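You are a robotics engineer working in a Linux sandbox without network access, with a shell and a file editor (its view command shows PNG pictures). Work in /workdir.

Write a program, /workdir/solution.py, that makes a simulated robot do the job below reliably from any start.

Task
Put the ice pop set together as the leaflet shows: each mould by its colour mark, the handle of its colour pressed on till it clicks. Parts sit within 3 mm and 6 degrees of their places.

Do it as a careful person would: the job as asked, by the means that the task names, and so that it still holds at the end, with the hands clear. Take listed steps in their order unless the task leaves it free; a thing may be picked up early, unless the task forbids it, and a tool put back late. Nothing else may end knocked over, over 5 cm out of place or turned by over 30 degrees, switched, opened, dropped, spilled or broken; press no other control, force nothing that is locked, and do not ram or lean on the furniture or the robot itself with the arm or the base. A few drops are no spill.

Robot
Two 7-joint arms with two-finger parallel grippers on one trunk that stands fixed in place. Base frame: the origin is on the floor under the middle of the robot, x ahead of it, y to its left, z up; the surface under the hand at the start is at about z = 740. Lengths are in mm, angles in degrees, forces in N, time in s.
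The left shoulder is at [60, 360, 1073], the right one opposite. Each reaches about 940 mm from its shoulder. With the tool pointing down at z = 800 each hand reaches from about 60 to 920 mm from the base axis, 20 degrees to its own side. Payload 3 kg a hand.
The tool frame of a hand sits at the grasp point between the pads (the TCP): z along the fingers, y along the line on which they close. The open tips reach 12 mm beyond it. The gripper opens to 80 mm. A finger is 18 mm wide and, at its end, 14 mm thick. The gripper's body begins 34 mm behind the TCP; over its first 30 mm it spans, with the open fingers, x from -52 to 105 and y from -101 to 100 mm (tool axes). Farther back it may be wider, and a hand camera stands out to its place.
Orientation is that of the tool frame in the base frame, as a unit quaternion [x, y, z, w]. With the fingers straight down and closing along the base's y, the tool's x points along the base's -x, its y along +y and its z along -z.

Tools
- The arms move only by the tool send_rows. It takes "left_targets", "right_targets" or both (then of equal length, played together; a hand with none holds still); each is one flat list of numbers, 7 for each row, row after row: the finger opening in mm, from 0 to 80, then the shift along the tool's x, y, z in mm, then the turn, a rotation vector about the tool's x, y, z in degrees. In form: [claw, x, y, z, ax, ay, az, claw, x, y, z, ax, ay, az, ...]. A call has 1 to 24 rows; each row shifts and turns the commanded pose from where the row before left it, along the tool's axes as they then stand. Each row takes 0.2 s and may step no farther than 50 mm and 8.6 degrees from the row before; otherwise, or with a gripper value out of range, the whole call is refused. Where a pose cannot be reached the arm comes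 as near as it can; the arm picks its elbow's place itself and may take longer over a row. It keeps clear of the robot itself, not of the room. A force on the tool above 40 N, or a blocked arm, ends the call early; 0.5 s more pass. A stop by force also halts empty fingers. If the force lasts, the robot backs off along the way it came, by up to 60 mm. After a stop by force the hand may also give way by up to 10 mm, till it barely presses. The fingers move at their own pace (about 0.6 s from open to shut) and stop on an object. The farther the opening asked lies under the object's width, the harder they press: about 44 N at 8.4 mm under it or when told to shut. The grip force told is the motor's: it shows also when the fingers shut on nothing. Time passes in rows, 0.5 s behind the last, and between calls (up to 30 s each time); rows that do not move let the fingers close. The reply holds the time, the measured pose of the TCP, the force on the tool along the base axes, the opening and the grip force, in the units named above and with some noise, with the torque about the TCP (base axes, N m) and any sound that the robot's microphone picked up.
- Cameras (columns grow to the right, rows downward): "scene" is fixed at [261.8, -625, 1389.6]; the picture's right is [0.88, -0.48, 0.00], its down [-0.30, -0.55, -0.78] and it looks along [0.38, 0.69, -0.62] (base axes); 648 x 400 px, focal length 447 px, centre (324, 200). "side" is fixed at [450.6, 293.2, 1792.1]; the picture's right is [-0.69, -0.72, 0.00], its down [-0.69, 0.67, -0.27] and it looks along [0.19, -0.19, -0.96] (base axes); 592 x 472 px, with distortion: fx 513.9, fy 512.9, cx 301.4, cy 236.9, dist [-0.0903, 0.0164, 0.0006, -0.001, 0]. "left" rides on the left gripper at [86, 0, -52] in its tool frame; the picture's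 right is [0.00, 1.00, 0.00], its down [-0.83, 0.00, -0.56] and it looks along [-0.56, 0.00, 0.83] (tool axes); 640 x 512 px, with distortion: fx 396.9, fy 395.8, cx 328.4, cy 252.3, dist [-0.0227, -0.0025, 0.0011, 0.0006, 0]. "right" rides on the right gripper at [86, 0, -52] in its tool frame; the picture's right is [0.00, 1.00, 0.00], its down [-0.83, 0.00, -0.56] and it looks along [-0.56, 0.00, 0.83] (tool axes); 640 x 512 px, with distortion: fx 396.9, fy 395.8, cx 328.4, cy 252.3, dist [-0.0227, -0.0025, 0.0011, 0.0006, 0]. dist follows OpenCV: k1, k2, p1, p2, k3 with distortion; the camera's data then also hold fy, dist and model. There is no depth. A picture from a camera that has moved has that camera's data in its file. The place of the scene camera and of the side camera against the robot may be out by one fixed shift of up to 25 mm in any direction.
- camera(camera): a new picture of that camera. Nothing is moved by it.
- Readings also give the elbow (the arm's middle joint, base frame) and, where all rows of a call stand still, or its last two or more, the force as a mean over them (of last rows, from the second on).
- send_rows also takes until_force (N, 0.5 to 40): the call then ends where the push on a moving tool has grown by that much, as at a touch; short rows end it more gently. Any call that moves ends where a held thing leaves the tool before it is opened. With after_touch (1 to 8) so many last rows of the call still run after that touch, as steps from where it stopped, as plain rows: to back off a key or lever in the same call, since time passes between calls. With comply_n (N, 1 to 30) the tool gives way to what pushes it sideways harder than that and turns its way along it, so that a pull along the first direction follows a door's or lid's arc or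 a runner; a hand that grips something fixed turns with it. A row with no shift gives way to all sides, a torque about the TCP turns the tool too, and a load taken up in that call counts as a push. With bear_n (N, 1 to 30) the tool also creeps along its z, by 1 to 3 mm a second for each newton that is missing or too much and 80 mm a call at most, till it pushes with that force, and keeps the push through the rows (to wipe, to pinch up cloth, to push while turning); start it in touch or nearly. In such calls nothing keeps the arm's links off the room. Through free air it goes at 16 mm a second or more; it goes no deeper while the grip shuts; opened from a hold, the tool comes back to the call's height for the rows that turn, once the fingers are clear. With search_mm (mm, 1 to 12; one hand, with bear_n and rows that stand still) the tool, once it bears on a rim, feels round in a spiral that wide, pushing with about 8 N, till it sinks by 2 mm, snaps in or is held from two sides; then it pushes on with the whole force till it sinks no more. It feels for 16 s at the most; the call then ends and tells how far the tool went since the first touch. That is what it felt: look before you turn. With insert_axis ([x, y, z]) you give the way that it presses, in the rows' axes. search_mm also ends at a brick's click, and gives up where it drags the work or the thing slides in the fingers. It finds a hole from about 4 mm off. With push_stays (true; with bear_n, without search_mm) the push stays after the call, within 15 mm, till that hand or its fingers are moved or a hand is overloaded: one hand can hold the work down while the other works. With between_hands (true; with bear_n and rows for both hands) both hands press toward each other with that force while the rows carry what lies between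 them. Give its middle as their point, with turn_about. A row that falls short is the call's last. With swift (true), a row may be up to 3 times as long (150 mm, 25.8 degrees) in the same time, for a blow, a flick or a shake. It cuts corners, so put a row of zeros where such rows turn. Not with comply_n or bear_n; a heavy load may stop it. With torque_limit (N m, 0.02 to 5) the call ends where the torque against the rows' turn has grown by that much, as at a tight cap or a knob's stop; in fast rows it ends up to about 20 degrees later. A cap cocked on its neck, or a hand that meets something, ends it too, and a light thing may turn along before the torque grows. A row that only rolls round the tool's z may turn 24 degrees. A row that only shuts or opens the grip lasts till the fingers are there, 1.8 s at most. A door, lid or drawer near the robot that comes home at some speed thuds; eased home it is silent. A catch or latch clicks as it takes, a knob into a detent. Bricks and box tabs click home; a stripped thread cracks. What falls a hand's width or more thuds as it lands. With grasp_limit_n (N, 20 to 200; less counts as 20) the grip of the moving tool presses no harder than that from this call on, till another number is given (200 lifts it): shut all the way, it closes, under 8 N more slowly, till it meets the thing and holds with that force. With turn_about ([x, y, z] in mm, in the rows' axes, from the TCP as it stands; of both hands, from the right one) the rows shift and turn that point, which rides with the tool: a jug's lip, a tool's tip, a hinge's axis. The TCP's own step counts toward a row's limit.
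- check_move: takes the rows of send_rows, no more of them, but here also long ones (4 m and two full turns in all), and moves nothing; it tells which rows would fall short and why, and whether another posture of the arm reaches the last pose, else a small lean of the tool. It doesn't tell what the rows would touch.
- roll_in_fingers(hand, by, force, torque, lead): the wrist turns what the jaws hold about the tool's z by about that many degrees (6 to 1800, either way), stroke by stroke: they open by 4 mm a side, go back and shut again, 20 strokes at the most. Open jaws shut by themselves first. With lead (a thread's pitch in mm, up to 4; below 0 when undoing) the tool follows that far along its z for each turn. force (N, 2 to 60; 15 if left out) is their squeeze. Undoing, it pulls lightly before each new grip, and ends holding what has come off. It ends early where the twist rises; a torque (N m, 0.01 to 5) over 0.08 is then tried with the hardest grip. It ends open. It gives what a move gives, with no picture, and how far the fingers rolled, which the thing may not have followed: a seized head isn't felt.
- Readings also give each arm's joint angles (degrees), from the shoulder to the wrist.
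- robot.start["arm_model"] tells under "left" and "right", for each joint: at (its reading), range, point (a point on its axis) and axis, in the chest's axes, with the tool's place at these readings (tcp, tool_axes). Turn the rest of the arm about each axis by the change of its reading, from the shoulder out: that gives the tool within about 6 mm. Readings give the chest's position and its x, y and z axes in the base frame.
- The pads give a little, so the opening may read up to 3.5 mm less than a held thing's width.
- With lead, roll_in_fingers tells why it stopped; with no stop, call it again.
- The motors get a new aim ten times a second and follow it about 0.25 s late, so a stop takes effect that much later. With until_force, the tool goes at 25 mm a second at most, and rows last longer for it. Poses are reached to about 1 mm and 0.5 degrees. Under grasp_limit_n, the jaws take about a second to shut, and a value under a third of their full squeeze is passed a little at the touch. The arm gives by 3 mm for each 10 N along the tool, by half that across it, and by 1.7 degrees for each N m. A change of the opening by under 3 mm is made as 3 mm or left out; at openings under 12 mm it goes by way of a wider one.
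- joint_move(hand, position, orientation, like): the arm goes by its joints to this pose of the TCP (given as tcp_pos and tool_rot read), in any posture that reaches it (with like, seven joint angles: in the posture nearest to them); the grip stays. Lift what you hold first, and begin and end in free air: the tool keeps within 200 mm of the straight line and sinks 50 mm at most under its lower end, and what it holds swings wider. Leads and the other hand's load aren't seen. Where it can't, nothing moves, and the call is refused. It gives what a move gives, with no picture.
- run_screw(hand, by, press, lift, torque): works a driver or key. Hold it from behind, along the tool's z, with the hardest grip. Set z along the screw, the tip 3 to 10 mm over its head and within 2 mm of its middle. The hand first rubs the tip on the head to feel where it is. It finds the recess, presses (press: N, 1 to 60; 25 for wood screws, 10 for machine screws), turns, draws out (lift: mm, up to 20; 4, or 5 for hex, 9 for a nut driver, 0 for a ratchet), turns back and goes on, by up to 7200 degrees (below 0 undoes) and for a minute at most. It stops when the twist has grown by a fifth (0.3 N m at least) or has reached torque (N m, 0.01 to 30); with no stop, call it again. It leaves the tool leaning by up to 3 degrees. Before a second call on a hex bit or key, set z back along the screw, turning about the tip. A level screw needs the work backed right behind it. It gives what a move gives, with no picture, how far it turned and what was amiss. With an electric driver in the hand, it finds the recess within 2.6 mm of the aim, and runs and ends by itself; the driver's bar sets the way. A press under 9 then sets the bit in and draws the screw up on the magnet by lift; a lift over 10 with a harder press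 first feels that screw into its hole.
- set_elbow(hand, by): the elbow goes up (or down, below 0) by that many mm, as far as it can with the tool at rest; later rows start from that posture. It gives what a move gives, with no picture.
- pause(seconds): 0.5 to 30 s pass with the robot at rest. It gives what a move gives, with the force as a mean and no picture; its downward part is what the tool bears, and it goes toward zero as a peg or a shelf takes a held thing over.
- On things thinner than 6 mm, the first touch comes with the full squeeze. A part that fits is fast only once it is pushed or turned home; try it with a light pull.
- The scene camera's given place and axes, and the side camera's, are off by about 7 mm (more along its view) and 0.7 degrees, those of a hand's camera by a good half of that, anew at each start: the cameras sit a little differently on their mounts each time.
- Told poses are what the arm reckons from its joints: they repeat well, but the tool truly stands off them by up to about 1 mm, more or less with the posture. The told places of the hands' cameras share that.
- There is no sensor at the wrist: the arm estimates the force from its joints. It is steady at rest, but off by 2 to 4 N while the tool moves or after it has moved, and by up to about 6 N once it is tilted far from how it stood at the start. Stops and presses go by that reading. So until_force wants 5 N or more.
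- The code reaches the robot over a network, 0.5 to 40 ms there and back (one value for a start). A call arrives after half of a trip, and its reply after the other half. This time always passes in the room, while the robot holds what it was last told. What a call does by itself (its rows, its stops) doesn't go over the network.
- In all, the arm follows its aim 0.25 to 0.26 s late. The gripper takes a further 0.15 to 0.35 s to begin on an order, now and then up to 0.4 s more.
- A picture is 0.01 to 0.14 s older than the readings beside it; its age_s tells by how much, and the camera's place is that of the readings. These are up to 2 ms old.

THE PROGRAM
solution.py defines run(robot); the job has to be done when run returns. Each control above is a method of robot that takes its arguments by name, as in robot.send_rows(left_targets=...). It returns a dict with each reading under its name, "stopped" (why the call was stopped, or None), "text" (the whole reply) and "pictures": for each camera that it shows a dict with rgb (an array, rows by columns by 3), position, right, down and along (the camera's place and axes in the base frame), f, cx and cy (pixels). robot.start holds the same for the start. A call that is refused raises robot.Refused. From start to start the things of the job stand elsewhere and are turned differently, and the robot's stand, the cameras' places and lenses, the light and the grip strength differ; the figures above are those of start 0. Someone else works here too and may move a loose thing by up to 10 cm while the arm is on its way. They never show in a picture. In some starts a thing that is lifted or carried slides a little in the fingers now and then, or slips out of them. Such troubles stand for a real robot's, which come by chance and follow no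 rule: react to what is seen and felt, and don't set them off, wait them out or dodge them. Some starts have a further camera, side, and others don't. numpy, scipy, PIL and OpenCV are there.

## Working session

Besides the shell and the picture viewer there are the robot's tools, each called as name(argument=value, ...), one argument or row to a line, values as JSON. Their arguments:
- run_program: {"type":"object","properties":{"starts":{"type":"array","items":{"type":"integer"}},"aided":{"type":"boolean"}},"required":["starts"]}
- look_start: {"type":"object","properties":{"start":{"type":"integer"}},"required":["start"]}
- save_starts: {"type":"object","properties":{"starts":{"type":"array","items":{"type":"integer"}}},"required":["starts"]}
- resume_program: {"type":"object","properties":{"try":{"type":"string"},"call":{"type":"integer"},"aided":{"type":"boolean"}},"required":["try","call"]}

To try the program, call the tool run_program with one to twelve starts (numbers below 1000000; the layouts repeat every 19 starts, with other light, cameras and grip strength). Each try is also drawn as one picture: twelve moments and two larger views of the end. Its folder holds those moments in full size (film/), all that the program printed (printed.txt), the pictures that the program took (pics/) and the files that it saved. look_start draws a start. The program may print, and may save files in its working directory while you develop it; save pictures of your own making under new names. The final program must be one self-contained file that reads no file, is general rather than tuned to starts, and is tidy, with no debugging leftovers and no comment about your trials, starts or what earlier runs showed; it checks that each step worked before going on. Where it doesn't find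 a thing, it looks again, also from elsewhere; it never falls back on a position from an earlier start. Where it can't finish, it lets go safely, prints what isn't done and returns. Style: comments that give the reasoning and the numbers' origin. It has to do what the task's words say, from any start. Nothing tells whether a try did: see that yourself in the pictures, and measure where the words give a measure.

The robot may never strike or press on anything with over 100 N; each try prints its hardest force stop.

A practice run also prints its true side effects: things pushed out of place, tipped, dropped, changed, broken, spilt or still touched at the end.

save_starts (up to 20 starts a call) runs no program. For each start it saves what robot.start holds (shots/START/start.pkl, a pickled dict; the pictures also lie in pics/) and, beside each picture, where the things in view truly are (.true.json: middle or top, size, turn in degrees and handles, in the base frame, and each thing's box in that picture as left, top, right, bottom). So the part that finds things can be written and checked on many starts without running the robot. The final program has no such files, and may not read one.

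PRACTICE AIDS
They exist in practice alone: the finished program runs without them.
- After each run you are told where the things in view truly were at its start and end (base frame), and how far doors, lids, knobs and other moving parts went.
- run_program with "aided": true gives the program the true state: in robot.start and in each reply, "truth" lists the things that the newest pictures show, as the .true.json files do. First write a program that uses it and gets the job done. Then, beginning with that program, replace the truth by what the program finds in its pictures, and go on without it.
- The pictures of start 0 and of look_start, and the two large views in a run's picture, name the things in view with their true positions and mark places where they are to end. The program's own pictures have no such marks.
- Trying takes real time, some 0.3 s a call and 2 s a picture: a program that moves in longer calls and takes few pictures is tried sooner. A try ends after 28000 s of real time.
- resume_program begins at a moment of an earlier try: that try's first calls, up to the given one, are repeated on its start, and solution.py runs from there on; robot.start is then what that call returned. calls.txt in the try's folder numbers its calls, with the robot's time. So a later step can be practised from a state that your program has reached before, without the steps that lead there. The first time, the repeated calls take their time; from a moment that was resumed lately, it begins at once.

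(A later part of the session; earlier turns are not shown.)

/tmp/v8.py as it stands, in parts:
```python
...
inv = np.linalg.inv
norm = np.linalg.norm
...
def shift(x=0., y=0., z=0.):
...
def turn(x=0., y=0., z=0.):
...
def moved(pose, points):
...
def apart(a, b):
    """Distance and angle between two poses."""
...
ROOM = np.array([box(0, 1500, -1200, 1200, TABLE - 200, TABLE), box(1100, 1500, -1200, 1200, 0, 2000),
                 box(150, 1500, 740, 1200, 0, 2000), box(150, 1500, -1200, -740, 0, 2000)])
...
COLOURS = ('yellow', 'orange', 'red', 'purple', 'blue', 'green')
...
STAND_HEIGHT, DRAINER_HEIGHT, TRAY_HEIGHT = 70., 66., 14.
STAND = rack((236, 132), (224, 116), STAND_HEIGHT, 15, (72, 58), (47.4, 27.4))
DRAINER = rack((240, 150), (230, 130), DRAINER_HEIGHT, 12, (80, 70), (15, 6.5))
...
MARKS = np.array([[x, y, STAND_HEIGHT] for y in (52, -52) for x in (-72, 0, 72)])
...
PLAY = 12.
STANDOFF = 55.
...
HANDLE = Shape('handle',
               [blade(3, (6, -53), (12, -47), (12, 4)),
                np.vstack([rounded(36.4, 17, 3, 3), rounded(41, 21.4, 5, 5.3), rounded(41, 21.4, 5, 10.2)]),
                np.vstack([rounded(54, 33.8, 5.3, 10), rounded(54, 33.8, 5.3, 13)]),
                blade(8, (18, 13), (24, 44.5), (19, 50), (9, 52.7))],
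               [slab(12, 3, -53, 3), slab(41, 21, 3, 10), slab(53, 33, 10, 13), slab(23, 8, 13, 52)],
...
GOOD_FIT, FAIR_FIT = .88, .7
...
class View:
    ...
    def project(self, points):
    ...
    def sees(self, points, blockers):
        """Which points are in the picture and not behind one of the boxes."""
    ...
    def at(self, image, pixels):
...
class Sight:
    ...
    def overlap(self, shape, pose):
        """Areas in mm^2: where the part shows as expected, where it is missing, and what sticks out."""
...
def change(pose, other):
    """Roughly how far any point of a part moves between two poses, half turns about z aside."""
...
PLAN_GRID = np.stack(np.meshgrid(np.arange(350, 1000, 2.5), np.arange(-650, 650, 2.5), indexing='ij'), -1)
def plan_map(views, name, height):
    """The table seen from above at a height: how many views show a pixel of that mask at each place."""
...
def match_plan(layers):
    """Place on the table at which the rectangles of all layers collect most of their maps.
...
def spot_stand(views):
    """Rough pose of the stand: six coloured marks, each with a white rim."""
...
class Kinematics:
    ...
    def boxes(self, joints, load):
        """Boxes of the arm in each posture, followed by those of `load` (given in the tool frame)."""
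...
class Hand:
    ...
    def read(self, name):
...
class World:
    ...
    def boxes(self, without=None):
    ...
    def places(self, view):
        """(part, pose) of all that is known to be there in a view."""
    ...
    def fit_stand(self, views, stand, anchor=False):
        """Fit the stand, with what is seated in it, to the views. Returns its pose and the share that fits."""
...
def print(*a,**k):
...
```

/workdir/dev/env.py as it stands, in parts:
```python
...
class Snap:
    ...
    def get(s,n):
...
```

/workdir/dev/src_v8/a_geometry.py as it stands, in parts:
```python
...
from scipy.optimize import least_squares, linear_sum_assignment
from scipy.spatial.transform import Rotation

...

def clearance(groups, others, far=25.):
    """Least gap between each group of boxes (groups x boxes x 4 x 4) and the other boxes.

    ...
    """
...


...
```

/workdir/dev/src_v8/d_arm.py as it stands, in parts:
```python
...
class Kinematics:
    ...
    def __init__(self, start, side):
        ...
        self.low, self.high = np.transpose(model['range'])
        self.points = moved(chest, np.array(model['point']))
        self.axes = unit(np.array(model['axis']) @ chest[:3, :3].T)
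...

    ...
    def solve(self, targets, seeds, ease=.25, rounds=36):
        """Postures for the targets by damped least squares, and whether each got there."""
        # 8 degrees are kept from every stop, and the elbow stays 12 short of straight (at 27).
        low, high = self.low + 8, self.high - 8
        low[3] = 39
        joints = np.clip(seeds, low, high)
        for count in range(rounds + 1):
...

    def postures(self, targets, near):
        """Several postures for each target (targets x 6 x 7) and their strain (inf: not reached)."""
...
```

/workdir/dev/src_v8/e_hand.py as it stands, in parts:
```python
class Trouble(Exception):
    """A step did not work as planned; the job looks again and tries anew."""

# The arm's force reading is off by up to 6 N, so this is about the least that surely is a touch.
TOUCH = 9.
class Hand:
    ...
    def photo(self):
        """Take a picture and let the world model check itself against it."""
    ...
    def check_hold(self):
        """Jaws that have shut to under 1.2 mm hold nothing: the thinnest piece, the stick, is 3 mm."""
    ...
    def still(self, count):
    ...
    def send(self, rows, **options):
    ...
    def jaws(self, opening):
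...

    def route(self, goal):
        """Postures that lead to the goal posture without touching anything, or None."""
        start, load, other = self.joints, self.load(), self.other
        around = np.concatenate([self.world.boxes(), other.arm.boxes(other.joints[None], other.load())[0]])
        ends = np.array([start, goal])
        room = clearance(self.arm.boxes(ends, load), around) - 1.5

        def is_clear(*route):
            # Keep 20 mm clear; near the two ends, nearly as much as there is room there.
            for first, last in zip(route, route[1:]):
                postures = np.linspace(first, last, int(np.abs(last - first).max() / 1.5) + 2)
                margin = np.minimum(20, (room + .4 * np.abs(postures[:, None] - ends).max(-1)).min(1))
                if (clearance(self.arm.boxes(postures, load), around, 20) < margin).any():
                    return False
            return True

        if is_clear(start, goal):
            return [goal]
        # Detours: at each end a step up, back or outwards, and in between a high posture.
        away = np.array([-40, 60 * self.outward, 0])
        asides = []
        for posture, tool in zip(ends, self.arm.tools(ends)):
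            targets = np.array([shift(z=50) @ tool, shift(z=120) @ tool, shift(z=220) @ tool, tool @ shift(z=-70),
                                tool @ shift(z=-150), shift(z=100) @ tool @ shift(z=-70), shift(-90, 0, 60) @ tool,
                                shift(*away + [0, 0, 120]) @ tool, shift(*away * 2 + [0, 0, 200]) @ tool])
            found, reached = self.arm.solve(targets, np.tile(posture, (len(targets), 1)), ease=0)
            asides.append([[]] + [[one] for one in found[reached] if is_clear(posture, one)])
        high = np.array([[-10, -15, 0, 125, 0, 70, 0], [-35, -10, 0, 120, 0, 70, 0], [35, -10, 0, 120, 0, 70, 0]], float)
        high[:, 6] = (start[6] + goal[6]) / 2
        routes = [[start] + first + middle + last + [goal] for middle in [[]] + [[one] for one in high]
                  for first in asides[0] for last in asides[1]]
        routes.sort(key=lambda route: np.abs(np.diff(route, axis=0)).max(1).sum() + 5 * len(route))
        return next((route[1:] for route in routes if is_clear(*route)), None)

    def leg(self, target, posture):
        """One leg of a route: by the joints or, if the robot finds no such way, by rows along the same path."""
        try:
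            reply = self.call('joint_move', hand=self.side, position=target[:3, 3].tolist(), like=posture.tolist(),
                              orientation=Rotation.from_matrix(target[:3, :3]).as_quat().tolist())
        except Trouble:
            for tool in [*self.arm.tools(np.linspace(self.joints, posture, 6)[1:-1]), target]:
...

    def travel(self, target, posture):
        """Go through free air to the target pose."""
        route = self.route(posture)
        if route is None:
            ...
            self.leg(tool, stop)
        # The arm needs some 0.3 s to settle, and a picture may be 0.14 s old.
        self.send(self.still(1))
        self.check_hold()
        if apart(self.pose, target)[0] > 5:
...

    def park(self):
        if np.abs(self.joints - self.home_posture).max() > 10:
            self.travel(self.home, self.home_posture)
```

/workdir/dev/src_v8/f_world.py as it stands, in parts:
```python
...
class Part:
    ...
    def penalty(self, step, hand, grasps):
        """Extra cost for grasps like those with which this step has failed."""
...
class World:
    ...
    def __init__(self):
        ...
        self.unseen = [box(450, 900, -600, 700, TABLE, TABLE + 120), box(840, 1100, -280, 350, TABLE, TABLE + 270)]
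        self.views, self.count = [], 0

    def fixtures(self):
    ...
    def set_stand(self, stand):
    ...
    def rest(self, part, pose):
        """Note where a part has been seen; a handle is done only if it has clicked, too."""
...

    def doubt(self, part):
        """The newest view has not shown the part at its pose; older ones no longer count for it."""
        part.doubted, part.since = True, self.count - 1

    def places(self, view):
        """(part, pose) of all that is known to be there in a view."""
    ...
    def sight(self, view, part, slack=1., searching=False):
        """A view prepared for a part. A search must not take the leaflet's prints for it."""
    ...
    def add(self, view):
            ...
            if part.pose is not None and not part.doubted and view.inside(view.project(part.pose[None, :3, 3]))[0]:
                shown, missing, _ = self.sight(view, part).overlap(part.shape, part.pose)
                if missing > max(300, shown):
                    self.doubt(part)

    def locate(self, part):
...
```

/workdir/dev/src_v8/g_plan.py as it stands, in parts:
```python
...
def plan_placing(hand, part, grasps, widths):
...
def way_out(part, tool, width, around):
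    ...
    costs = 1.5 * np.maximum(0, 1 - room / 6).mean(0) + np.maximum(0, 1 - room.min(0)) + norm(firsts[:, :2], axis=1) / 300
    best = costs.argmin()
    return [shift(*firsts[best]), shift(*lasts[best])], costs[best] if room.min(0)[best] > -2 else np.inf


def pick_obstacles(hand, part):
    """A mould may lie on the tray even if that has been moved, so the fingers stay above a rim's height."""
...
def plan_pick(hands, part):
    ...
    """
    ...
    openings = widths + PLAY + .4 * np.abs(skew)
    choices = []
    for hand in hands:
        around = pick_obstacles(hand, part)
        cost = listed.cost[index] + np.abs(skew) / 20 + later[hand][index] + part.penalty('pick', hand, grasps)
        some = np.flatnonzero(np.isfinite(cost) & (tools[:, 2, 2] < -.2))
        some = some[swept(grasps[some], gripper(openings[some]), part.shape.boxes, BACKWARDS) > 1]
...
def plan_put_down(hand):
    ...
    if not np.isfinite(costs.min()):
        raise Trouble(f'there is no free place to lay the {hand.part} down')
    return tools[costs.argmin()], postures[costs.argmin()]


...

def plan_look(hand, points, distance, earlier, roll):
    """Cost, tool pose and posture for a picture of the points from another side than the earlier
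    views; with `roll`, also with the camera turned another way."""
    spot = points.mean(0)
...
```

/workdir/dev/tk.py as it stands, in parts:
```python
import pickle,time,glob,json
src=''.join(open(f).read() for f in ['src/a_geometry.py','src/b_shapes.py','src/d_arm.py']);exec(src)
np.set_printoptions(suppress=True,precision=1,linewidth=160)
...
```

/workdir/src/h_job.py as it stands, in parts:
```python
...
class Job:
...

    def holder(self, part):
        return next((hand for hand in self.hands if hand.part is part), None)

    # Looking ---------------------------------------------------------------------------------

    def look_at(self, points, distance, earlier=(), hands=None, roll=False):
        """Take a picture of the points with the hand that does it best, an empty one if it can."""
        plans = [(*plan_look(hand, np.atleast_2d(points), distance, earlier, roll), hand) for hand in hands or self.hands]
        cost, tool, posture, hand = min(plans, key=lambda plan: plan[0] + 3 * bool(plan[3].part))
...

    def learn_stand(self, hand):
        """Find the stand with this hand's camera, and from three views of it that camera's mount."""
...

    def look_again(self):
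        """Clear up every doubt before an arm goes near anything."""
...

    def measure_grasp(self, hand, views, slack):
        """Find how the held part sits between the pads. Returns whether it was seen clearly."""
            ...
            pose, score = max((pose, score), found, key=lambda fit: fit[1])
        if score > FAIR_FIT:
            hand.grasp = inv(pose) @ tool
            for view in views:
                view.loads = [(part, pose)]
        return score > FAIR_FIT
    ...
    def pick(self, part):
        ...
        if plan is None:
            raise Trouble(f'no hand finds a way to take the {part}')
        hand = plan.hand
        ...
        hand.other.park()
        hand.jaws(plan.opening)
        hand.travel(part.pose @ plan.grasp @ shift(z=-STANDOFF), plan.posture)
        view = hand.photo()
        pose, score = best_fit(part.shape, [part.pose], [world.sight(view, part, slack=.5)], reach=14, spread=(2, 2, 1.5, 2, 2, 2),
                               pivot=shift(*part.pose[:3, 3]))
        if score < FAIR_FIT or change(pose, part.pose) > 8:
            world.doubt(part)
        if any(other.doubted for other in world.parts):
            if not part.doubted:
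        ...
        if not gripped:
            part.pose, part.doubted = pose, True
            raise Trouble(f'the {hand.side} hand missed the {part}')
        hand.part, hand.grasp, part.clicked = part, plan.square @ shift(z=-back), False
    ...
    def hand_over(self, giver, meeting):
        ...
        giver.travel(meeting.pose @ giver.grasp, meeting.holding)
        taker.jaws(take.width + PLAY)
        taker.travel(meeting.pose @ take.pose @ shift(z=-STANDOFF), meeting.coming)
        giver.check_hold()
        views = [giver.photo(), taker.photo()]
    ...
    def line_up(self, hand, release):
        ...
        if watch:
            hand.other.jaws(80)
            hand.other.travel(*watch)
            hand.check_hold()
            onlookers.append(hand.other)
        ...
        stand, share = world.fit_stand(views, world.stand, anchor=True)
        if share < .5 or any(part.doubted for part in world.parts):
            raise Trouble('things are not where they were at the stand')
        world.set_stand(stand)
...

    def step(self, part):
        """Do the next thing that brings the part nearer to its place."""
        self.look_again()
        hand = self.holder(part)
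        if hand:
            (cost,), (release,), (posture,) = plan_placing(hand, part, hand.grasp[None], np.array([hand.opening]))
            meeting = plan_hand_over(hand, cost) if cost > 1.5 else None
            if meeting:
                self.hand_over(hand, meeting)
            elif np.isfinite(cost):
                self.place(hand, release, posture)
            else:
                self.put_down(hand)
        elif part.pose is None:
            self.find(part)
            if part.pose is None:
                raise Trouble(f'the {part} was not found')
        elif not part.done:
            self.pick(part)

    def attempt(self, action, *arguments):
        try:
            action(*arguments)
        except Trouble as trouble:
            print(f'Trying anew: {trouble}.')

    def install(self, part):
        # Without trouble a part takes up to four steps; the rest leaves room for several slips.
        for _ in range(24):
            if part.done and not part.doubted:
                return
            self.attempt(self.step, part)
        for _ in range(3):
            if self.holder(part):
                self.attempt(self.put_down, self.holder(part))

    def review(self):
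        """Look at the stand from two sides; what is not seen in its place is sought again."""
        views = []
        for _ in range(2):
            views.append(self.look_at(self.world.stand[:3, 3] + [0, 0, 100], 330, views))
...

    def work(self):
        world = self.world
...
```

```bash
cd /workdir && grep -n -E "yellow mould" runs/008_start107/log.txt | cut -c1-190; echo; sed -n 325,345p runs/008_start107/log.txt | cut -c1-190; echo; grep -n -B8 -A22 "DOUBT yellow mould" runs/008_start107/log.txt | head -60 | cut -c1-190
```

```text
23:[  46   64.2   71]    rest yellow mould [606.5 328.7 758.6]  TRUE-err [-0.5  0.7  0.6] tilt 84/84 
47:[  46   64.2  127] PICK yellow mould left w46 p[ 0. 14. 38.] lean75 skew 0 cost 0.7 out [ 0.  0. 55.]
53:[  58  105.6  160] PLACE yellow mould left w45 p[ 0. 14. 38.] lean75 gap 14
63:[  74  127.0  191]    rest yellow mould [522.2 110.8 793.5] done TRUE-err [-0.8 -0.2  0.5] tilt 0/0 off seat [ 0.  -0.5  0.3  0.3 -0.3 -0.6]
290:[ 481  783.5  997]    DOUBT yellow mould TRUE-err [-0.4  0.8  0.4] tilt 0/0
297:[ 487  792.7 1009] FIND yellow mould [522.2 110.8 793.5]
302:[ 487  792.7 1011]    rest yellow mould [527.  119.2 797.8]  TRUE-err [ 3.  10.2  4.8] tilt 49/0 off seat [ 1.4 -9.8  4.5 48.5 -4.2 19.7]
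314:[ 522  845.8 1082]    DOUBT yellow mould TRUE-err [ 3.  10.2  4.8] tilt 49/0
318:[ 522  845.8 1083] FIND yellow mould [527.  119.2 797.8]
326:[ 536  869.3 1117]    rest yellow mould [524.5 111.4 794.9] done TRUE-err [0.5 2.4 1.9] tilt 5/0 off seat [-0.1 -1.8  1.5 -4.8 -0.6 -0.2]

[ 536  869.3 1117]       fit mould views 4 score 0.96 moved 13.1
[ 536  869.3 1117]    rest yellow mould [524.5 111.4 794.9] done TRUE-err [0.5 2.4 1.9] tilt 5/0 off seat [-0.1 -1.8  1.5 -4.8 -0.6 -0.2]
[ 536  869.3 1117] PLACE green handle left w8 p[ 0.  0. 37.] lean0 gap 0
[ 540  876.0 1127]    watch (array([ 550.8, -179.6, 1049.6]), [0.43, 0.83, -0.36], 'along jaws 0.93')
[ 543  880.6 1133]       photo left
[ 544  880.6 1134]       photo right
[ 544  880.6 1135]       stand share 0.93 [ 0.5 -0.5  0.2 -0.1 -0.1  0.1] TRUE-err [-0.5  0. ]
[ 544  880.6 1135]       fit handle views 2 score 0.89 moved 3.0
[ 544  880.6 1135]    grasp True left change [-0.1  0.2  2.7 -0.3  0.3 -0.1] TRUE-err [ 0.5  0.5 -0.5] tilt 0/0
[ 547  892.5 1150]    .. send_rows ['left_targets'] stopped: stopped in row 19 (left hand): the force on the tool changed by as much as  ['heard: snap'] [-1.0, 2.0, 4.5] [-1.1, 1.8, -1.0]
[ 549  894.9 1154]    press True [-0.8 -0.6  0.  -0.2  0.1  0.1]
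[ 553  900.2 1159]       photo left
[ 554  900.2 1160]       photo right
[ 554  900.2 1160]       fit handle views 2 score 0.99 moved 1.0
[ 554  900.2 1160]    rest green handle [677.6  93.8 830.2] done TRUE-err [-0.4  1.8  1.2] tilt 0/0 off seat [ 0.2  0.1  0.7 -0.2  0.3  0.1]
[ 559  907.0 1166]       photo left
[ 565  915.6 1173]       photo right
[ 568  920.2 1176] PRINT All moulds are in and all handles clicked on.
[ 568  920.2 1176] END

282-[ 460  748.7  964] PICK green handle left w10 p[23.  6.  8.] lean90 skew 8 cost 4.7 out [-12.5  21.7   5. ]
283-[ 468  763.4  973]       photo left
284-[ 468  763.4  973]       fit handle views 1 score 0.92 moved 1.7
285-[ 470  767.4  976]    grip True opening 9.4 of 10 force 33.2 at [-0.3 -0.1  0.6  0.2  0.1  0.1] F [ 0.2 -0.2  1.2]
286-[ 473  771.8  981]       photo left
287-[ 473  771.8  981]    held left TRUE-err [-0.  0.  1.] tilt 102/101
288-[ 473  771.8  985] HANDOVER green handle to right w3 p[  0.   0. -40.] lean120 at [ 460. -130.  860.]
289-[ 480  783.5  997]       photo left
290:[ 481  783.5  997]    DOUBT yellow mould TRUE-err [-0.4  0.8  0.4] tilt 0/0
291-[ 481  783.5  998]       photo right
292-[ 481  783.5  999]       fit handle views 2 score 0.78 moved 3.3
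293-[ 481  783.5  999]    grasp True left change [ 0.  -2.3 -0.   0.9  0.5 -0.4] TRUE-err [ 1.7  2.  -0. ] tilt 96/96
294-[ 484  789.4 1005]    grip True opening 3.0 of 3 force 32.6 at [-0.1 -0.2  0.3 -0.2 -0.1  0.3] F [ 1.7 -0.3  1.3]
295-[ 487  792.7 1009]       photo right
296-[ 487  792.7 1009]    held right TRUE-err [ 1.5  2.4 -0.5] tilt 96/96
297-[ 487  792.7 1009] FIND yellow mould [522.2 110.8 793.5]
298-[ 487  792.7 1009]       fit mould views 2 score 0.66 moved 14.3
299-[ 487  792.7 1010]       fit mould views 2 score 0.80 moved 19.8
300-[ 487  792.7 1010]       fit mould views 2 score 0.34 moved 138.9
301-[ 487  792.7 1011]       fit mould views 2 score 0.32 moved 11.5
302-[ 487  792.7 1011]    rest yellow mould [527.  119.2 797.8]  TRUE-err [ 3.  10.2  4.8] tilt 49/0 off seat [ 1.4 -9.8  4.5 48.5 -4.2 19.7]
303-[ 487  792.7 1016] HANDOVER green handle to left w8 p[ 0.  0. 37.] lean0 at [ 530. -130.  860.]
304-[ 501  817.0 1047]       photo right
305-[ 502  817.0 1048]       photo left
306-[ 502  817.0 1049]       fit handle views 2 score 0.86 moved 1.2
307-[ 502  817.0 1049]    grasp True right change [-0.1 -0.1 -0.5  0.2  0.8  0.5] TRUE-err [0.2 2.1 1.6] tilt 58/58
308-[ 505  822.5 1054]    grip True opening 8.5 of 8 force 32.8 at [ 0.1  0.3 -0.4  0.1 -0.1  0.2] F [ 2.3 -0.4  3. ]
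309-[ 508  825.3 1058]       photo left
310-[ 508  825.3 1058]    held left TRUE-err [0.  3.2 1.9] tilt 58/58
311-[ 508  825.3 1058] PLACE green handle left w8 p[ 0.  0. 37.] lean0 gap 0
312-[ 516  837.8 1074]    watch (array([ 699.1, -144.8, 1017.3]), [-0.04, 0.93, -0.36], 'along jaws 0.80')
313-[ 521  845.8 1081]       photo left
314:[ 522  845.8 1082]    DOUBT yellow mould TRUE-err [ 3.  10.2  4.8] tilt 49/0
315-[ 522  845.8 1082]       photo right
316-[ 522  845.8 1083]       stand share 0.93 [ 0.6 -0.3  0.2 -0.1 -0.2 -0.1] TRUE-err [-0.6 -0. ]
317-[ 522  845.8 1083] PRINT Trying anew: things are not where they were at the stand.
318-[ 522  845.8 1083] FIND yellow mould [527.  119.2 797.8]
319-[ 527  853.2 1092]       photo right
320-[ 527  853.2 1092]       fit mould views 2 score 0.04 moved 0.0
321-[ 532  862.7 1104]       photo right
322-[ 532  862.7 1104]       fit mould views 3 score 0.09 moved 0.0
323-[ 536  869.3 1114]       photo right
324-[ 536  869.3 1115]       fit mould views 4 score 0.15 moved 1.2
325-[ 536  869.3 1117]       fit mould views 4 score 0.96 moved 13.1
326-[ 536  869.3 1117]    rest yellow mould [524.5 111.4 794.9] done TRUE-err [0.5 2.4 1.9] tilt 5/0 off seat [-0.1 -1.8  1.5 -4.8 -0.6 -0.2]
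327-[ 536  869.3 1117] PLACE green handle left w8 p[ 0.  0. 37.] lean0 gap 0
328-[ 540  876.0 1127]    watch (array([ 550.8, -179.6, 1049.6]), [0.43, 0.83, -0.36], 'along jaws 0.93')
329-[ 543  880.6 1133]       photo left
330-[ 544  880.6 1134]       photo right
331-[ 544  880.6 1135]       stand share 0.93 [ 0.5 -0.5  0.2 -0.1 -0.1  0.1] TRUE-err [-0.5  0. ]
332-[ 544  880.6 1135]       fit handle views 2 score 0.89 moved 3.0
333-[ 544  880.6 1135]    grasp True left change [-0.1  0.2  2.7 -0.3  0.3 -0.1] TRUE-err [ 0.5  0.5 -0.5] tilt 0/0
334-[ 547  892.5 1150]    .. send_rows ['left_targets'] stopped: stopped in row 19 (left hand): the force on the tool changed by as much as  ['heard: snap'] [-1.0, 2.0, 4.5] [-1.1, 1.8, -1.0
335-[ 549  894.9 1154]    press True [-0.8 -0.6  0.  -0.2  0.1  0.1]
336-[ 553  900.2 1159]       photo left
```

```bash
cd /workdir && cat dev/s1.py dev/s3.py; OMP_NUM_THREADS=1 python dev/s1.py 008_start107 481 487
```

```text
exec(open('dev/env.py').read())
S=Snap(sys.argv[1]);ims=[]
for n in map(int,sys.argv[2:]):
    n=min(S.by,key=lambda m:abs(m-n))
    w,v,P=S.get(n);ims.append(show(w,v))
cv2.imwrite('my/s1.png',grid(ims,2 if len(ims)<5 else 3))
exec(open('dev/env.py').read())
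ims=[]
for a in sys.argv[1:]:
    run,n,name=a.split(',');S=Snap(run);n=min(S.by,key=lambda m:abs(m-int(n)))
    w,v,P=S.get(n);p=P[name.replace('_',' ')];T=dict((str(q),T) for q,T in w.places(v)).get(str(p))
    if T is None: T=w.seat(p)
    s=w.sight(v,p);print(a,n,s.overlap(p.shape,T))
    c=v.project(T[None,:3,3])[0];r=int(75*v.focal[0]/(inv(v.pose)@T)[2,3])
    im=v.rgb[...,::-1].copy();m=overlay(v,[(p.shape.pieces,T)]);m[v.masks[p.colour]]=(m[v.masks[p.colour]]*.4+[0,140,140]).astype(np.uint8)
    cr=lambda im:cv2.resize(cv2.getRectSubPix(im,(2*r,2*r),tuple(map(float,c))),(320,320),interpolation=cv2.INTER_CUBIC)
    ims.append(np.vstack([cr(np.clip(im*1.3,0,255).astype(np.uint8)),cr(m)]))
cv2.imwrite('my/s3.png',grid(ims,6))
```

View /workdir/my/s1.png

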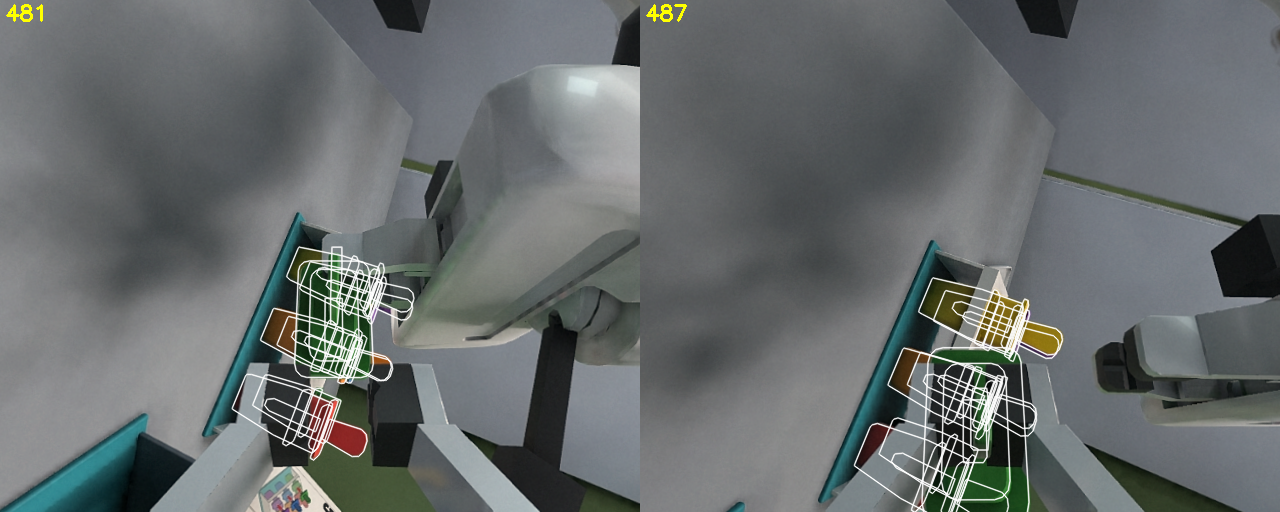

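```bash
cd /workdir && cat > dev/t9.py <<'EOF'
exec(open('dev/env.py').read())
def grown(boxes,by):
    half=norm(boxes[:,:3,:3],axis=1)
    return boxes*np.c_[(half+by)/half,np.ones(len(boxes))][:,None]
G=np.array([[x,y,1.01] for x in np.linspace(-.97,.97,30) for y in np.linspace(-.96,.96,18)])
def stat(w,v,name):
    pose=getattr(w,name);boxes=STAND if name=='stand' else DRAINER
    bl=np.concatenate([v.robot,w.stand@STAND[1:],w.drainer@DRAINER[1:]]+[T@p.shape.boxes for p,T in w.places(v)])
    pts=moved(pose@boxes[0],G);px=v.project(pts[v.sees(pts,grown(bl,3))])
    return len(px),(~v.at(v.masks['teal']|v.masks['dark'],px)).sum()
rng=np.random.default_rng(0);out=[]
for run in sys.argv[1:]:
    S=Snap(run)
    for e in S.d:
        if e['drainer'] is None or 'survey' in e['why']: continue
        w,v,P=S.get(e['n'])
        for name in('stand','drainer'):
            row=[run,e['n'],e['why'][0] if e['why'] else '',name,stat(w,v,name)]
            T=getattr(w,name)
            for d in(20,50,100):
                a=rng.uniform(0,6.3);setattr(w,name,shift(d*np.cos(a),d*np.sin(a))@T);row.append(stat(w,v,name))
            setattr(w,name,T);out.append(row)
pickle.dump(out,open('my/t9.pkl','wb'))
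bad=sorted(out,key=lambda r:-(r[4][1]/max(15,.25*r[4][0])))
for r in bad[:14]: print(r)
for name in('stand','drainer'):
    for why in('pick','place','hand_over'):
        rows=[r for r in out if r[3]==name and r[2]==why]
        print(name,why,len(rows),[np.round(np.mean([r[k][1]>max(15,.25*r[k][0]) for r in rows]),2) for k in(4,5,6,7)])
EOF
OMP_NUM_THREADS=1 python dev/t9.py 008_start100 008_start101 008_start102 008_start103 008_start104 008_start105 008_start106 008_start107 008_start109
```

```text
['008_start105', 538, 'review', 'drainer', (48, np.int64(27)), (48, np.int64(47)), (24, np.int64(23)), (24, np.int64(23))]
['008_start107', 501, 'hand_over', 'stand', (187, np.int64(61)), (179, np.int64(49)), (258, np.int64(113)), (413, np.int64(268))]
['008_start104', 427, 'hand_over', 'stand', (124, np.int64(39)), (79, np.int64(58)), (89, np.int64(71)), (18, np.int64(18))]
['008_start100', 250, 'pick', 'drainer', (217, np.int64(60)), (216, np.int64(67)), (225, np.int64(120)), (172, np.int64(131))]
['008_start105', 221, 'place', 'drainer', (53, np.int64(16)), (53, np.int64(31)), (46, np.int64(44)), (21, np.int64(20))]
['008_start106', 261, 'pick', 'stand', (72, np.int64(14)), (114, np.int64(36)), (63, np.int64(33)), (1, np.int64(1))]
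['008_start101', 285, 'place', 'stand', (66, np.int64(12)), (61, np.int64(4)), (57, np.int64(52)), (3, np.int64(0))]
['008_start103', 485, 'place', 'drainer', (31, np.int64(9)), (17, np.int64(5)), (67, np.int64(62)), (78, np.int64(76))]
['008_start103', 495, 'place', 'drainer', (30, np.int64(8)), (35, np.int64(35)), (65, np.int64(58)), (15, np.int64(13))]
['008_start102', 553, 'place', 'drainer', (38, np.int64(7)), (36, np.int64(9)), (14, np.int64(14)), (24, np.int64(23))]
['008_start105', 131, 'place', 'drainer', (56, np.int64(7)), (56, np.int64(30)), (30, np.int64(30)), (24, np.int64(24))]
['008_start105', 214, 'place', 'drainer', (53, np.int64(7)), (51, np.int64(30)), (21, np.int64(20)), (84, np.int64(84))]
['008_start109', 128, 'place', 'stand', (10, np.int64(6)), (9, np.int64(9)), (0, np.int64(0)), (0, np.int64(0))]
['008_start102', 469, 'place', 'drainer', (5, np.int64(5)), (3, np.int64(3)), (8, np.int64(8)), (13, np.int64(13))]
stand pick 224 [np.float64(0.0), np.float64(0.14), np.float64(0.27), np.float64(0.34)]
stand place 434 [np.float64(0.0), np.float64(0.31), np.float64(0.53), np.float64(0.55)]
stand hand_over 147 [np.float64(0.01), np.float64(0.15), np.float64(0.21), np.float64(0.29)]
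drainer pick 224 [np.float64(0.0), np.float64(0.07), np.float64(0.16), np.float64(0.18)]
drainer place 434 [np.float64(0.0), np.float64(0.21), np.float64(0.27), np.float64(0.35)]
drainer hand_over 147 [np.float64(0.0), np.float64(0.14), np.float64(0.24), np.float64(0.26)]
```

```bash
cd /workdir && cat > dev/t10.py <<'EOF'
exec(open('dev/env.py').read())
def spot_rack(views,boxes,other):
    foot,top=plan_map(views,'teal',3),plan_map(views,'teal',STAND_HEIGHT)
    local=moved(inv(other),np.dstack([PLAN_GRID,np.zeros(foot.shape)]))
    foot[(np.abs(local[...,:2])<[130,85]).all(-1)]=0
    return match_plan([(foot,[(0,0,236,132,1.5),(0,0,252,148,-.5)]),(top,[(0,0,224,116,-1)])])
for run in sys.argv[1:]:
    S=Snap(run)
    ns=[e['n'] for e in S.d if 'review' in e['why']]
    pl=[e['n'] for e in S.d if 'place' in e['why']]
    for group in (ns,pl[10:12],pl[22:24],pl[34:36]):
        V=[S.get(n) for n in group];w=V[-1][0];views=[v for _,v,_ in V]
        for v in views: v.loads=[]
        out=[]
        for f in (lambda:spot_stand(views),lambda:spot_rack(views,STAND,w.drainer)):
            g=f()
            g=min((g,g@turn(z=180)),key=lambda T:apart(T,w.stand)[1])
            T,share=w.fit_stand(views,g)
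            out.append((np.round(apart(g,w.stand),1),np.round(apart(T,w.stand),1),round(float(share),2)))
        print(run,group,out)
EOF
OMP_NUM_THREADS=1 python dev/t10.py 008_start100 008_start101 008_start102 008_start103 008_start104 008_start105
```

```text
008_start100 [630, 633] [(array([2.5, 0.8]), array([1. , 0.5]), 0.89), (array([272.6,  53.3]), array([274. ,  56.5]), 0.08)]
008_start100 [130, 131] [(array([176.2,  11.1]), array([176.2,  10.5]), 0.08), (array([270.1,  56.9]), array([269.1,  57.5]), 0.04)]
008_start100 [212, 213] [(array([160.6,  23.2]), array([160.2,  22.9]), 0.04), (array([272. ,  24.8]), array([283.8,  30.6]), 0.04)]
008_start100 [446, 447] [(array([0.9, 0.8]), array([0.8, 0.3]), 0.83), (array([3.4, 0.8]), array([0.8, 0.3]), 0.83)]
008_start101 [498, 501] [(array([2.8, 0.8]), array([1.2, 0.6]), 0.92), (array([269.2,  41.4]), array([266.7,  44.6]), 0.07)]
008_start101 [129, 130] [(array([104.1,   0.4]), array([103.8,   0.2]), 0.21), (array([270.7,  25.6]), array([265.4,  25.4]), 0.06)]
008_start101 [210, 211] [(array([116.9,  84.3]), array([113.6,  85.1]), 0.04), (array([2.9, 0.5]), array([1.3, 0.3]), 0.94)]
008_start101 [343, 344] [(array([3.5, 0.5]), array([0.8, 0.3]), 0.87), (array([247.7,  81.6]), array([239.4,  78.4]), 0.03)]
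008_start102 [570, 573] [(array([0.3, 0.5]), array([0.9, 0.2]), 0.97), (array([251.2,  54.5]), array([252.3,  54.5]), 0.08)]
008_start102 [142, 143] [(array([104.8,   0.6]), array([103.9,   0.1]), 0.29), (array([1. , 0.6]), array([0.3, 0.1]), 0.94)]
008_start102 [253, 254] [(array([105.3,   0.7]), array([103.6,   0.1]), 0.13), (array([255.1,  42.7]), array([254.1,  41.9]), 0.03)]
008_start102 [448, 449] [(array([236.6,  47.7]), array([230.9,  45.5]), 0.05), (array([10.8,  3.7]), array([0.3, 0.4]), 0.83)]
008_start103 [502, 505] [(array([0.7, 0.9]), array([1.1, 0.2]), 0.92), (array([291. ,  75.2]), array([300.5,  68.2]), 0.08)]
008_start103 [133, 134] [(array([177.4,   7.3]), array([177.2,   7.7]), 0.09), (array([291.3,  50.7]), array([279.7,  41.6]), 0.1)]
008_start103 [218, 219] [(array([228.9,  37.2]), array([228.6,  35.8]), 0.06), (array([295.9,  68.8]), array([294.6,  67.7]), 0.06)]
008_start103 [380, 381] [(array([238.3,  37. ]), array([240.8,  38. ]), 0.04), (array([293.,  45.]), array([292.3,  45.2]), 0.04)]
008_start104 [463, 470] [(array([2.5, 0.6]), array([1. , 0.3]), 0.96), (array([2.5, 0.6]), array([1. , 0.3]), 0.96)]
008_start104 [138, 139] [(array([181.9,  11.5]), array([184. ,   9.7]), 0.08), (array([260.8,  67.5]), array([259.8,  65.2]), 0.04)]
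008_start104 [222, 223] [(array([181.8,   9.5]), array([185.8,  11.2]), 0.05), (array([254.1,  69.5]), array([252.4,  71.8]), 0.03)]
008_start104 [312, 313] [(array([288.6,  65.5]), array([292.4,  65.1]), 0.04), (array([276.6,  67.5]), array([273.7,  68.6]), 0.03)]
008_start105 [535, 538] [(array([1.3, 0.1]), array([0.9, 0.1]), 0.94), (array([3.2, 0.1]), array([0.9, 0.1]), 0.94)]
008_start105 [138, 139] [(array([178.5,   6. ]), array([177.7,   5.8]), 0.09), (array([269.6,  78. ]), array([265.8,  76.3]), 0.05)]
008_start105 [221, 222] [(array([181.6,  16.1]), array([178.8,  15.5]), 0.07), (array([274.2,  33.9]), array([281. ,  34.1]), 0.04)]
008_start105 [349, 350] [(array([298.4,  74.4]), array([289.5,  77.7]), 0.06), (array([4.6, 0.5]), array([1.2, 0.2]), 0.92)]
```

```bash
cd /workdir && python - <<'EOF'
import re
def sub(f,old,new,count=1):
    s=open(f).read()
    assert s.count(old)>=1,(f,old)
    assert count!=1 or s.count(old)==1,(f,old,s.count(old))
    open(f,'w').write(s.replace(old,new))
# geometry
sub('src/a_geometry.py','''from scipy.spatial.transform''','''from scipy.sparse.csgraph import dijkstra
from scipy.spatial.transform''')
sub('src/a_geometry.py','''def clearance(groups''','''def grown(boxes, by):
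    half = norm(boxes[:, :3, :3], axis=1)
    return boxes * np.c_[1 + by / half, np.ones(len(boxes))][:, None]


def clearance(groups''')
# hand
s=open('src/e_hand.py').read()
a=s.index('    def route(self, goal):');b=s.index('    def leg(self')
s=s[:a]+'''    def route(self, goal):
        """Postures that lead to the goal posture without touching anything, or None."""
        load, other = self.load(), self.other
        around = np.concatenate([self.world.boxes(), other.arm.boxes(other.joints[None], other.load())[0]])
        ends = np.array([self.joints, goal])
        room = clearance(self.arm.boxes(ends, load), around) - 1.5

        def are_free(postures):
            # Keep 20 mm clear; near the two ends, nearly as much as there is room there.
            margin = np.minimum(20, (room + .4 * np.abs(postures[:, None] - ends).max(-1)).min(1))
            return clearance(self.arm.boxes(postures, load), around, 20) >= margin

        def is_open(first, last):
            return are_free(np.linspace(first, last, int(np.abs(last - first).max() / 1.5) + 2)).all()

        if is_open(*ends):
            return [goal]
        stops, costs = self.detours(ends)
        free = are_free(stops)
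        stops, costs = np.concatenate([ends, stops[free]]), np.r_[0, 0, costs[free]]
        lengths = np.abs(stops[:, None] - stops).max(-1) + (costs[:, None] + costs) / 2
        # Only the legs of the shortest route are checked; a blocked one is struck out.
        leg_is_open = functools.cache(lambda a, b: is_open(stops[a], stops[b]))
        for _ in range(600):
            onward, route = dijkstra(lengths, indices=1, return_predecessors=True)[1], [0]
            if onward[0] < 0:
                break
            while route[-1] != 1:
                route.append(onward[route[-1]])
            blocked = next((leg for leg in zip(route, route[1:]) if not leg_is_open(*leg)), None)
            if blocked is None:
                return list(stops[route[1:]])
            lengths[blocked] = lengths[blocked[::-1]] = np.inf
        return None

    def detours(self, ends):
        """Postures to go by, and what each counts in degrees of way: at each end a step up, back or
        outwards, high postures in between and, as a last resort, some scattered round the ends."""
        away, tools = np.array([-40, 60 * self.outward, 0]), self.arm.tools(ends)
        targets = np.concatenate([shift(z=50) @ tools, shift(z=120) @ tools, shift(z=220) @ tools, tools @ shift(z=-70),
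                                  tools @ shift(z=-150), shift(z=100) @ tools @ shift(z=-70), shift(-90, 0, 60) @ tools,
                                  shift(*away + [0, 0, 120]) @ tools, shift(*away * 2 + [0, 0, 200]) @ tools])
        asides, reached = self.arm.solve(targets, np.tile(ends, (len(targets) // 2, 1)), ease=0)
        high = [[swing, -12, 0, 122, 0, 70, ends[:, 6].mean()] for swing in (-35, -10, 35)]
        scattered = np.repeat(ends, 30, 0) + np.random.default_rng(0).normal(0, 12, (60, 7))
        stops = np.clip(np.concatenate([asides[reached], high, scattered]), *self.arm.limits)
        return stops, np.where(np.arange(len(stops)) < len(stops) - len(scattered), 5, 150)

'''+s[b:]
open('src/e_hand.py','w').write(s)
sub('src/e_hand.py','''    def park(self):
        if np.abs(self.joints - self.home_posture).max() > 10:
            self.travel(self.home, self.home_posture)
''','''    def park(self):
        """Go to the waiting place; if the other arm bars the way, that one goes to its own first."""
        for hand in (self.other, self) if self.route(self.home_posture) is None else (self,):
            if np.abs(hand.joints - hand.home_posture).max() > 10:
                hand.travel(hand.home, hand.home_posture)
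''')
sub('src/e_hand.py','''    def travel(self, target, posture):
        """Go through free air to the target pose."""
        route''','''    def travel(self, target, posture, opening=None):
        """Go through free air to the target pose. Empty jaws keep narrow on the way and take their opening there."""
        if opening and not self.part:
            self.jaws(min(opening, self.order))
        route''')
sub('src/e_hand.py','''        # The arm needs some 0.3 s to settle, and a picture may be 0.14 s old.
        self.send(self.still(1))
''','''        if opening and not self.part:
            self.order = float(opening)
        # The arm needs some 0.3 s to settle, and a picture may be 0.14 s old.
        self.send(self.still(1))
''')
sub('src/e_hand.py','''# The arm's force reading''','''class DeadEnd(Trouble):
    """Trying anew at once would be of no use; the job goes on with other parts first."""


# The arm's force reading''')
# arm limits
sub('src/d_arm.py','''        self.points = moved(chest''','''        # 8 degrees are kept from every stop, and the elbow stays 12 short of straight (at 27).
        self.limits = self.low + 8, self.high - 8
        self.limits[0][3] = 39
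        self.points = moved(chest''')
sub('src/d_arm.py','''        # 8 degrees are kept from every stop, and the elbow stays 12 short of straight (at 27).
        low, high = self.low + 8, self.high - 8
        low[3] = 39
''','''        low, high = self.limits
''')
# world
sub('src/f_world.py','''    def doubt(self, part):
        """The newest view has not shown the part at its pose; older ones no longer count for it."""
        part.doubted, part.since = True, self.count - 1

''','')
sub('src/f_world.py','''                shown, missing, _ = self.sight(view, part).overlap(part.shape, part.pose)
                if missing > max(300, shown):
                    self.doubt(part)
''','''                sight = self.sight(view, part)
                # Close to the lens, a small error in a finger or a held part hides much of what is behind.
                sight.blockers = grown(sight.blockers, 3)
                shown, missing, _ = sight.overlap(part.shape, part.pose)
                part.doubted = missing > max(300, shown)
''')
sub('src/f_world.py','''        if score > FAIR_FIT:
            self.rest(part, pose)
        return pose[:3, 3] if .2 < score <= FAIR_FIT else None
''','''        # A fit deep within the table or a rack is false, however well it scores.
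        solid = np.concatenate([ROOM[:1], self.stand @ STAND, self.drainer @ DRAINER])
        if score > FAIR_FIT and clearance((pose @ part.shape.boxes)[None], solid)[0] > -6:
            self.rest(part, pose)
            return None
        return pose[:3, 3] if score > .2 else None
''')
sub('src/f_world.py','''        self.views, self.count = [], 0
''','''        self.stand_doubted = self.drainer_doubted = False
        self.views, self.count = [], 0
''')
# plan
sub('src/g_plan.py','''        cost = listed.cost[index] + np.abs(skew) / 20 + later[hand][index] + part.penalty('pick', hand, grasps)
''','''        cost = risk + later[hand][index] + part.penalty('pick', hand, grasps)
''')
sub('src/g_plan.py','''    choices = []
    for hand in hands:''','''    # Skewed by much more than its diagonal's 14 degrees, a stick gripped by its edges rolls over.
    risk = listed.cost[index] + np.abs(skew) / 20 + 2 * (np.abs(skew) > 16)
    choices = []
    for hand in hands:''')
sub('src/g_plan.py','''def plan_look(hand, points, distance, earlier, roll):
    """Cost, tool pose and posture for a picture of the points from another side than the earlier
    views; with `roll`, also with the camera turned another way."""''','''def plan_looks(hand, points, distance, earlier, roll):
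    """The best few (cost, hand, tool pose, posture) for a picture of the points from another side
    than the earlier views; with `roll`, also with the camera turned another way."""''')
sub('src/g_plan.py','''    best = costs.argmin()
    return costs[best], tools[best], postures[best]


def plan_watch''','''    costs += 3 * bool(hand.part)
    return [(costs[k], hand, tools[k], postures[k]) for k in np.argsort(costs)[:5] if np.isfinite(costs[k])]


def plan_watch''')
sub('src/g_plan.py','''        raise Trouble(f'there is no free place''','''        raise DeadEnd(f'there is no free place''')
# job
s=open('src/h_job.py').read()
a=s.index('        plans = [(*plan_look(');b=s.index('    def learn_stand')
s=s[:a]+'''        plans = [plan for hand in hands or self.hands for plan in plan_looks(hand, np.atleast_2d(points), distance, earlier, roll)]
        for _, hand, tool, posture in sorted(plans, key=lambda plan: plan[0]):
            hand.other.park()
            if hand.route(posture):
                hand.travel(tool, posture, opening=80)
                return hand.photo()
        raise Trouble('no camera gets there')

'''+s[b:]
a=s.index('    def look_again(self):');b=s.index('    def measure_grasp')
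s=s[:a]+'''    def follow_stand(self):
        """Find the stand anew with what is seated in it. It is taken to have turned by less than 90 degrees."""
        world, views = self.world, []
        for _ in range(4):
            views.append(self.look_at(moved(world.stand, MARKS), 380, views))
            if len(views) > 1:
                spotted = spot_stand(views) @ np.array([turn(), turn(z=180)])
                guesses = world.stand, spotted[apart(world.stand, spotted)[1].argmin()]
                stand, share = max((world.fit_stand(views, guess) for guess in guesses), key=lambda fit: fit[1])
                if share > .6:
                    return world.set_stand(stand)
        raise Trouble('the stand was not found again')

    def look_again(self):
        """Clear up every doubt with new pictures before an arm goes near anything."""
        world = self.world
        if world.stand_doubted or any(part.doubted and part.done for part in world.parts):
            world.stand_doubted = False
            self.follow_stand()
        if world.drainer_doubted:
            world.drainer_doubted, world.views = False, []
            self.learn_drainer()
        doubted = [part for part in world.parts if part.doubted]
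        for part in doubted:
            part.since = world.count
        for part in doubted:
            self.find(part, thorough=False)

'''+s[b:]
a=s.index('    def step(self, part):');b=s.index('    def review(self):')
s=s[:a]+'''    def step(self, part):
        """Do the next thing that brings the part nearer to its place."""
        for hand in self.hands:
            hand.check_hold()
        self.look_again()
        hand = next((hand for hand in self.hands if hand.part), None)
        if hand and hand.part is not part:
            self.put_down(hand)
        elif hand:
            (cost,), (release,), (posture,) = plan_placing(hand, part, hand.grasp[None], np.array([hand.opening]))
            meeting = plan_hand_over(hand, cost) if cost > 1.5 else None
            if meeting:
                self.hand_over(hand, meeting)
            elif np.isfinite(cost):
                self.place(hand, release, posture)
            else:
                self.put_down(hand)
        elif part.pose is None:
            self.find(part)
            if part.pose is None:
                raise DeadEnd(f'the {part} was not found')
        elif not part.done:
            self.pick(part)

    def attempt(self, action, *arguments):
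        """Run an action and tell of its trouble. Returns whether it is worth going on."""
        try:
            action(*arguments)
        except Trouble as trouble:
            print(f'Trouble: {trouble}.')
            return not isinstance(trouble, DeadEnd)
        return True

    def install(self, part):
        # Without trouble a part takes up to four steps; the rest leaves room for several slips.
        for _ in range(24):
            if (part.done and not part.doubted) or not self.attempt(self.step, part):
                return

'''+s[b:]
a=s.index('    def work(self):')
s=s[:a]+'''    def withdraw(self, hand):
        hand.check_hold()
        if hand.part:
            self.put_down(hand)
        hand.park()

    def work(self):
        """Go through the parts in the leaflet's order, and again for those that are not in place."""
        world = self.world
        for _ in range(3):
            if world.unseen:
                self.attempt(self.survey)
            if not world.unseen:
                for part in world.parts:
                    mould = world.parts[COLOURS.index(part.colour)]
                    if part is mould or mould.done:
                        self.install(part)
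                self.attempt(self.review)
            # A second go clears the hands that met trouble on the first.
            for hand in self.hands * 2:
                self.attempt(self.withdraw, hand)
            if all(part.done for part in world.parts):
                return


def run(robot):
    job = Job(robot)
    job.work()
    missing = [str(part) for part in job.world.parts if not part.done]
    print('Not in place: ' + ', '.join(missing) + '.' if missing else 'All moulds are in and all handles clicked on.')
'''
s=s.replace('''    def holder(self, part):
        return next((hand for hand in self.hands if hand.part is part), None)

''','')
open('src/h_job.py','w').write(s)
sub('src/h_job.py','''            raise Trouble(f'no hand finds''','''            raise DeadEnd(f'no hand finds''')
sub('src/h_job.py','''        hand.jaws(plan.opening)
        hand.travel(part.pose @ plan.grasp @ shift(z=-STANDOFF), plan.posture)
''','''        hand.travel(part.pose @ plan.grasp @ shift(z=-STANDOFF), plan.posture, plan.opening)
''')
sub('src/h_job.py','''        if score < FAIR_FIT or change(pose, part.pose) > 8:
            world.doubt(part)
''','''        part.doubted = score < FAIR_FIT or change(pose, part.pose) > 8
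''')
sub('src/h_job.py','''            part.pose, part.doubted = pose, True
''','''            # The fingers or the part may have pushed the drainer.
            part.pose, part.doubted, world.drainer_doubted = pose, True, part.shape is HANDLE
''')
sub('src/h_job.py','''        taker.jaws(take.width + PLAY)
        taker.travel(meeting.pose @ take.pose @ shift(z=-STANDOFF), meeting.coming)
''','''        taker.travel(meeting.pose @ take.pose @ shift(z=-STANDOFF), meeting.coming, take.width + PLAY)
''')
sub('src/h_job.py','''            hand.other.jaws(80)
            hand.other.travel(*watch)
''','''            hand.other.travel(*watch, opening=80)
''')
sub('src/h_job.py','''        if share < .5 or any(part.doubted for part in world.parts):
''','''        world.stand_doubted = share < .5
        if world.stand_doubted or any(part.doubted for part in world.parts):
''')
sub('src/h_job.py','''            world.doubt(part)
            raise Trouble(f'the {part} is not seen in its place')''','''            part.doubted = True
            raise Trouble(f'the {part} is not seen in its place')''')
EOF
grep -n "doubt(" src/*.py dev/debug.py; sed -n '/def place/,/def put_down/p' src/h_job.py
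```

```text
    def place(self, hand, release, posture):
        world, part = self.world, hand.part
        shape = part.shape
        part.failures.append(('place', hand, hand.grasp))
        hand.other.park()
        above = shift(z=shape.hover - (release[2, 3] - STAND_HEIGHT - shape.seat))
        hand.travel(above @ world.stand @ release @ hand.grasp, posture)
        planned = hand.part_pose
        onlookers = self.line_up(hand, release)
        tool = world.stand @ release @ hand.grasp
        room = swept(tool[None], gripper(hand.opening, hand.opening + RELEASE), world.boxes(), UPWARDS)[0]
        if room < .5 or change(planned, hand.part_pose) > 15:
            part.failures.pop()
            raise Trouble(f'the {part} has slid in the {hand.side} hand')
        hover = above @ tool
        hand.line(hover)
        if shape is MOULD:
            # From 40 mm above its seat it is through the stand's top, and a touch does not matter.
            placed = hand.creep(tool) or hand.part_pose[2, 3] - world.seat(part)[2, 3] < 40
        else:
            placed = part.clicked = self.press(hand, tool)
        if not placed:
            hand.line(hover)
            raise Trouble(f'the {part} did not go home')
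        hand.part = None
        world.forget(part, world.seat(part)[:3, 3])
        part.pose = world.seat(part)
        hand.jaws(hand.opening + RELEASE)
        hand.line(hover)
        hand.jaws(80)
        sights = [world.sight(onlooker.photo(), part) for onlooker in onlookers]
        pose, score = best_fit(shape, [part.pose], sights, spread=(2, 2, 6, 3, 3, 3))
        if score > FAIR_FIT:
            world.rest(part, pose)
        if not part.done:
            part.doubted = True
            raise Trouble(f'the {part} is not seen in its place')

    def put_down(self, hand):
```

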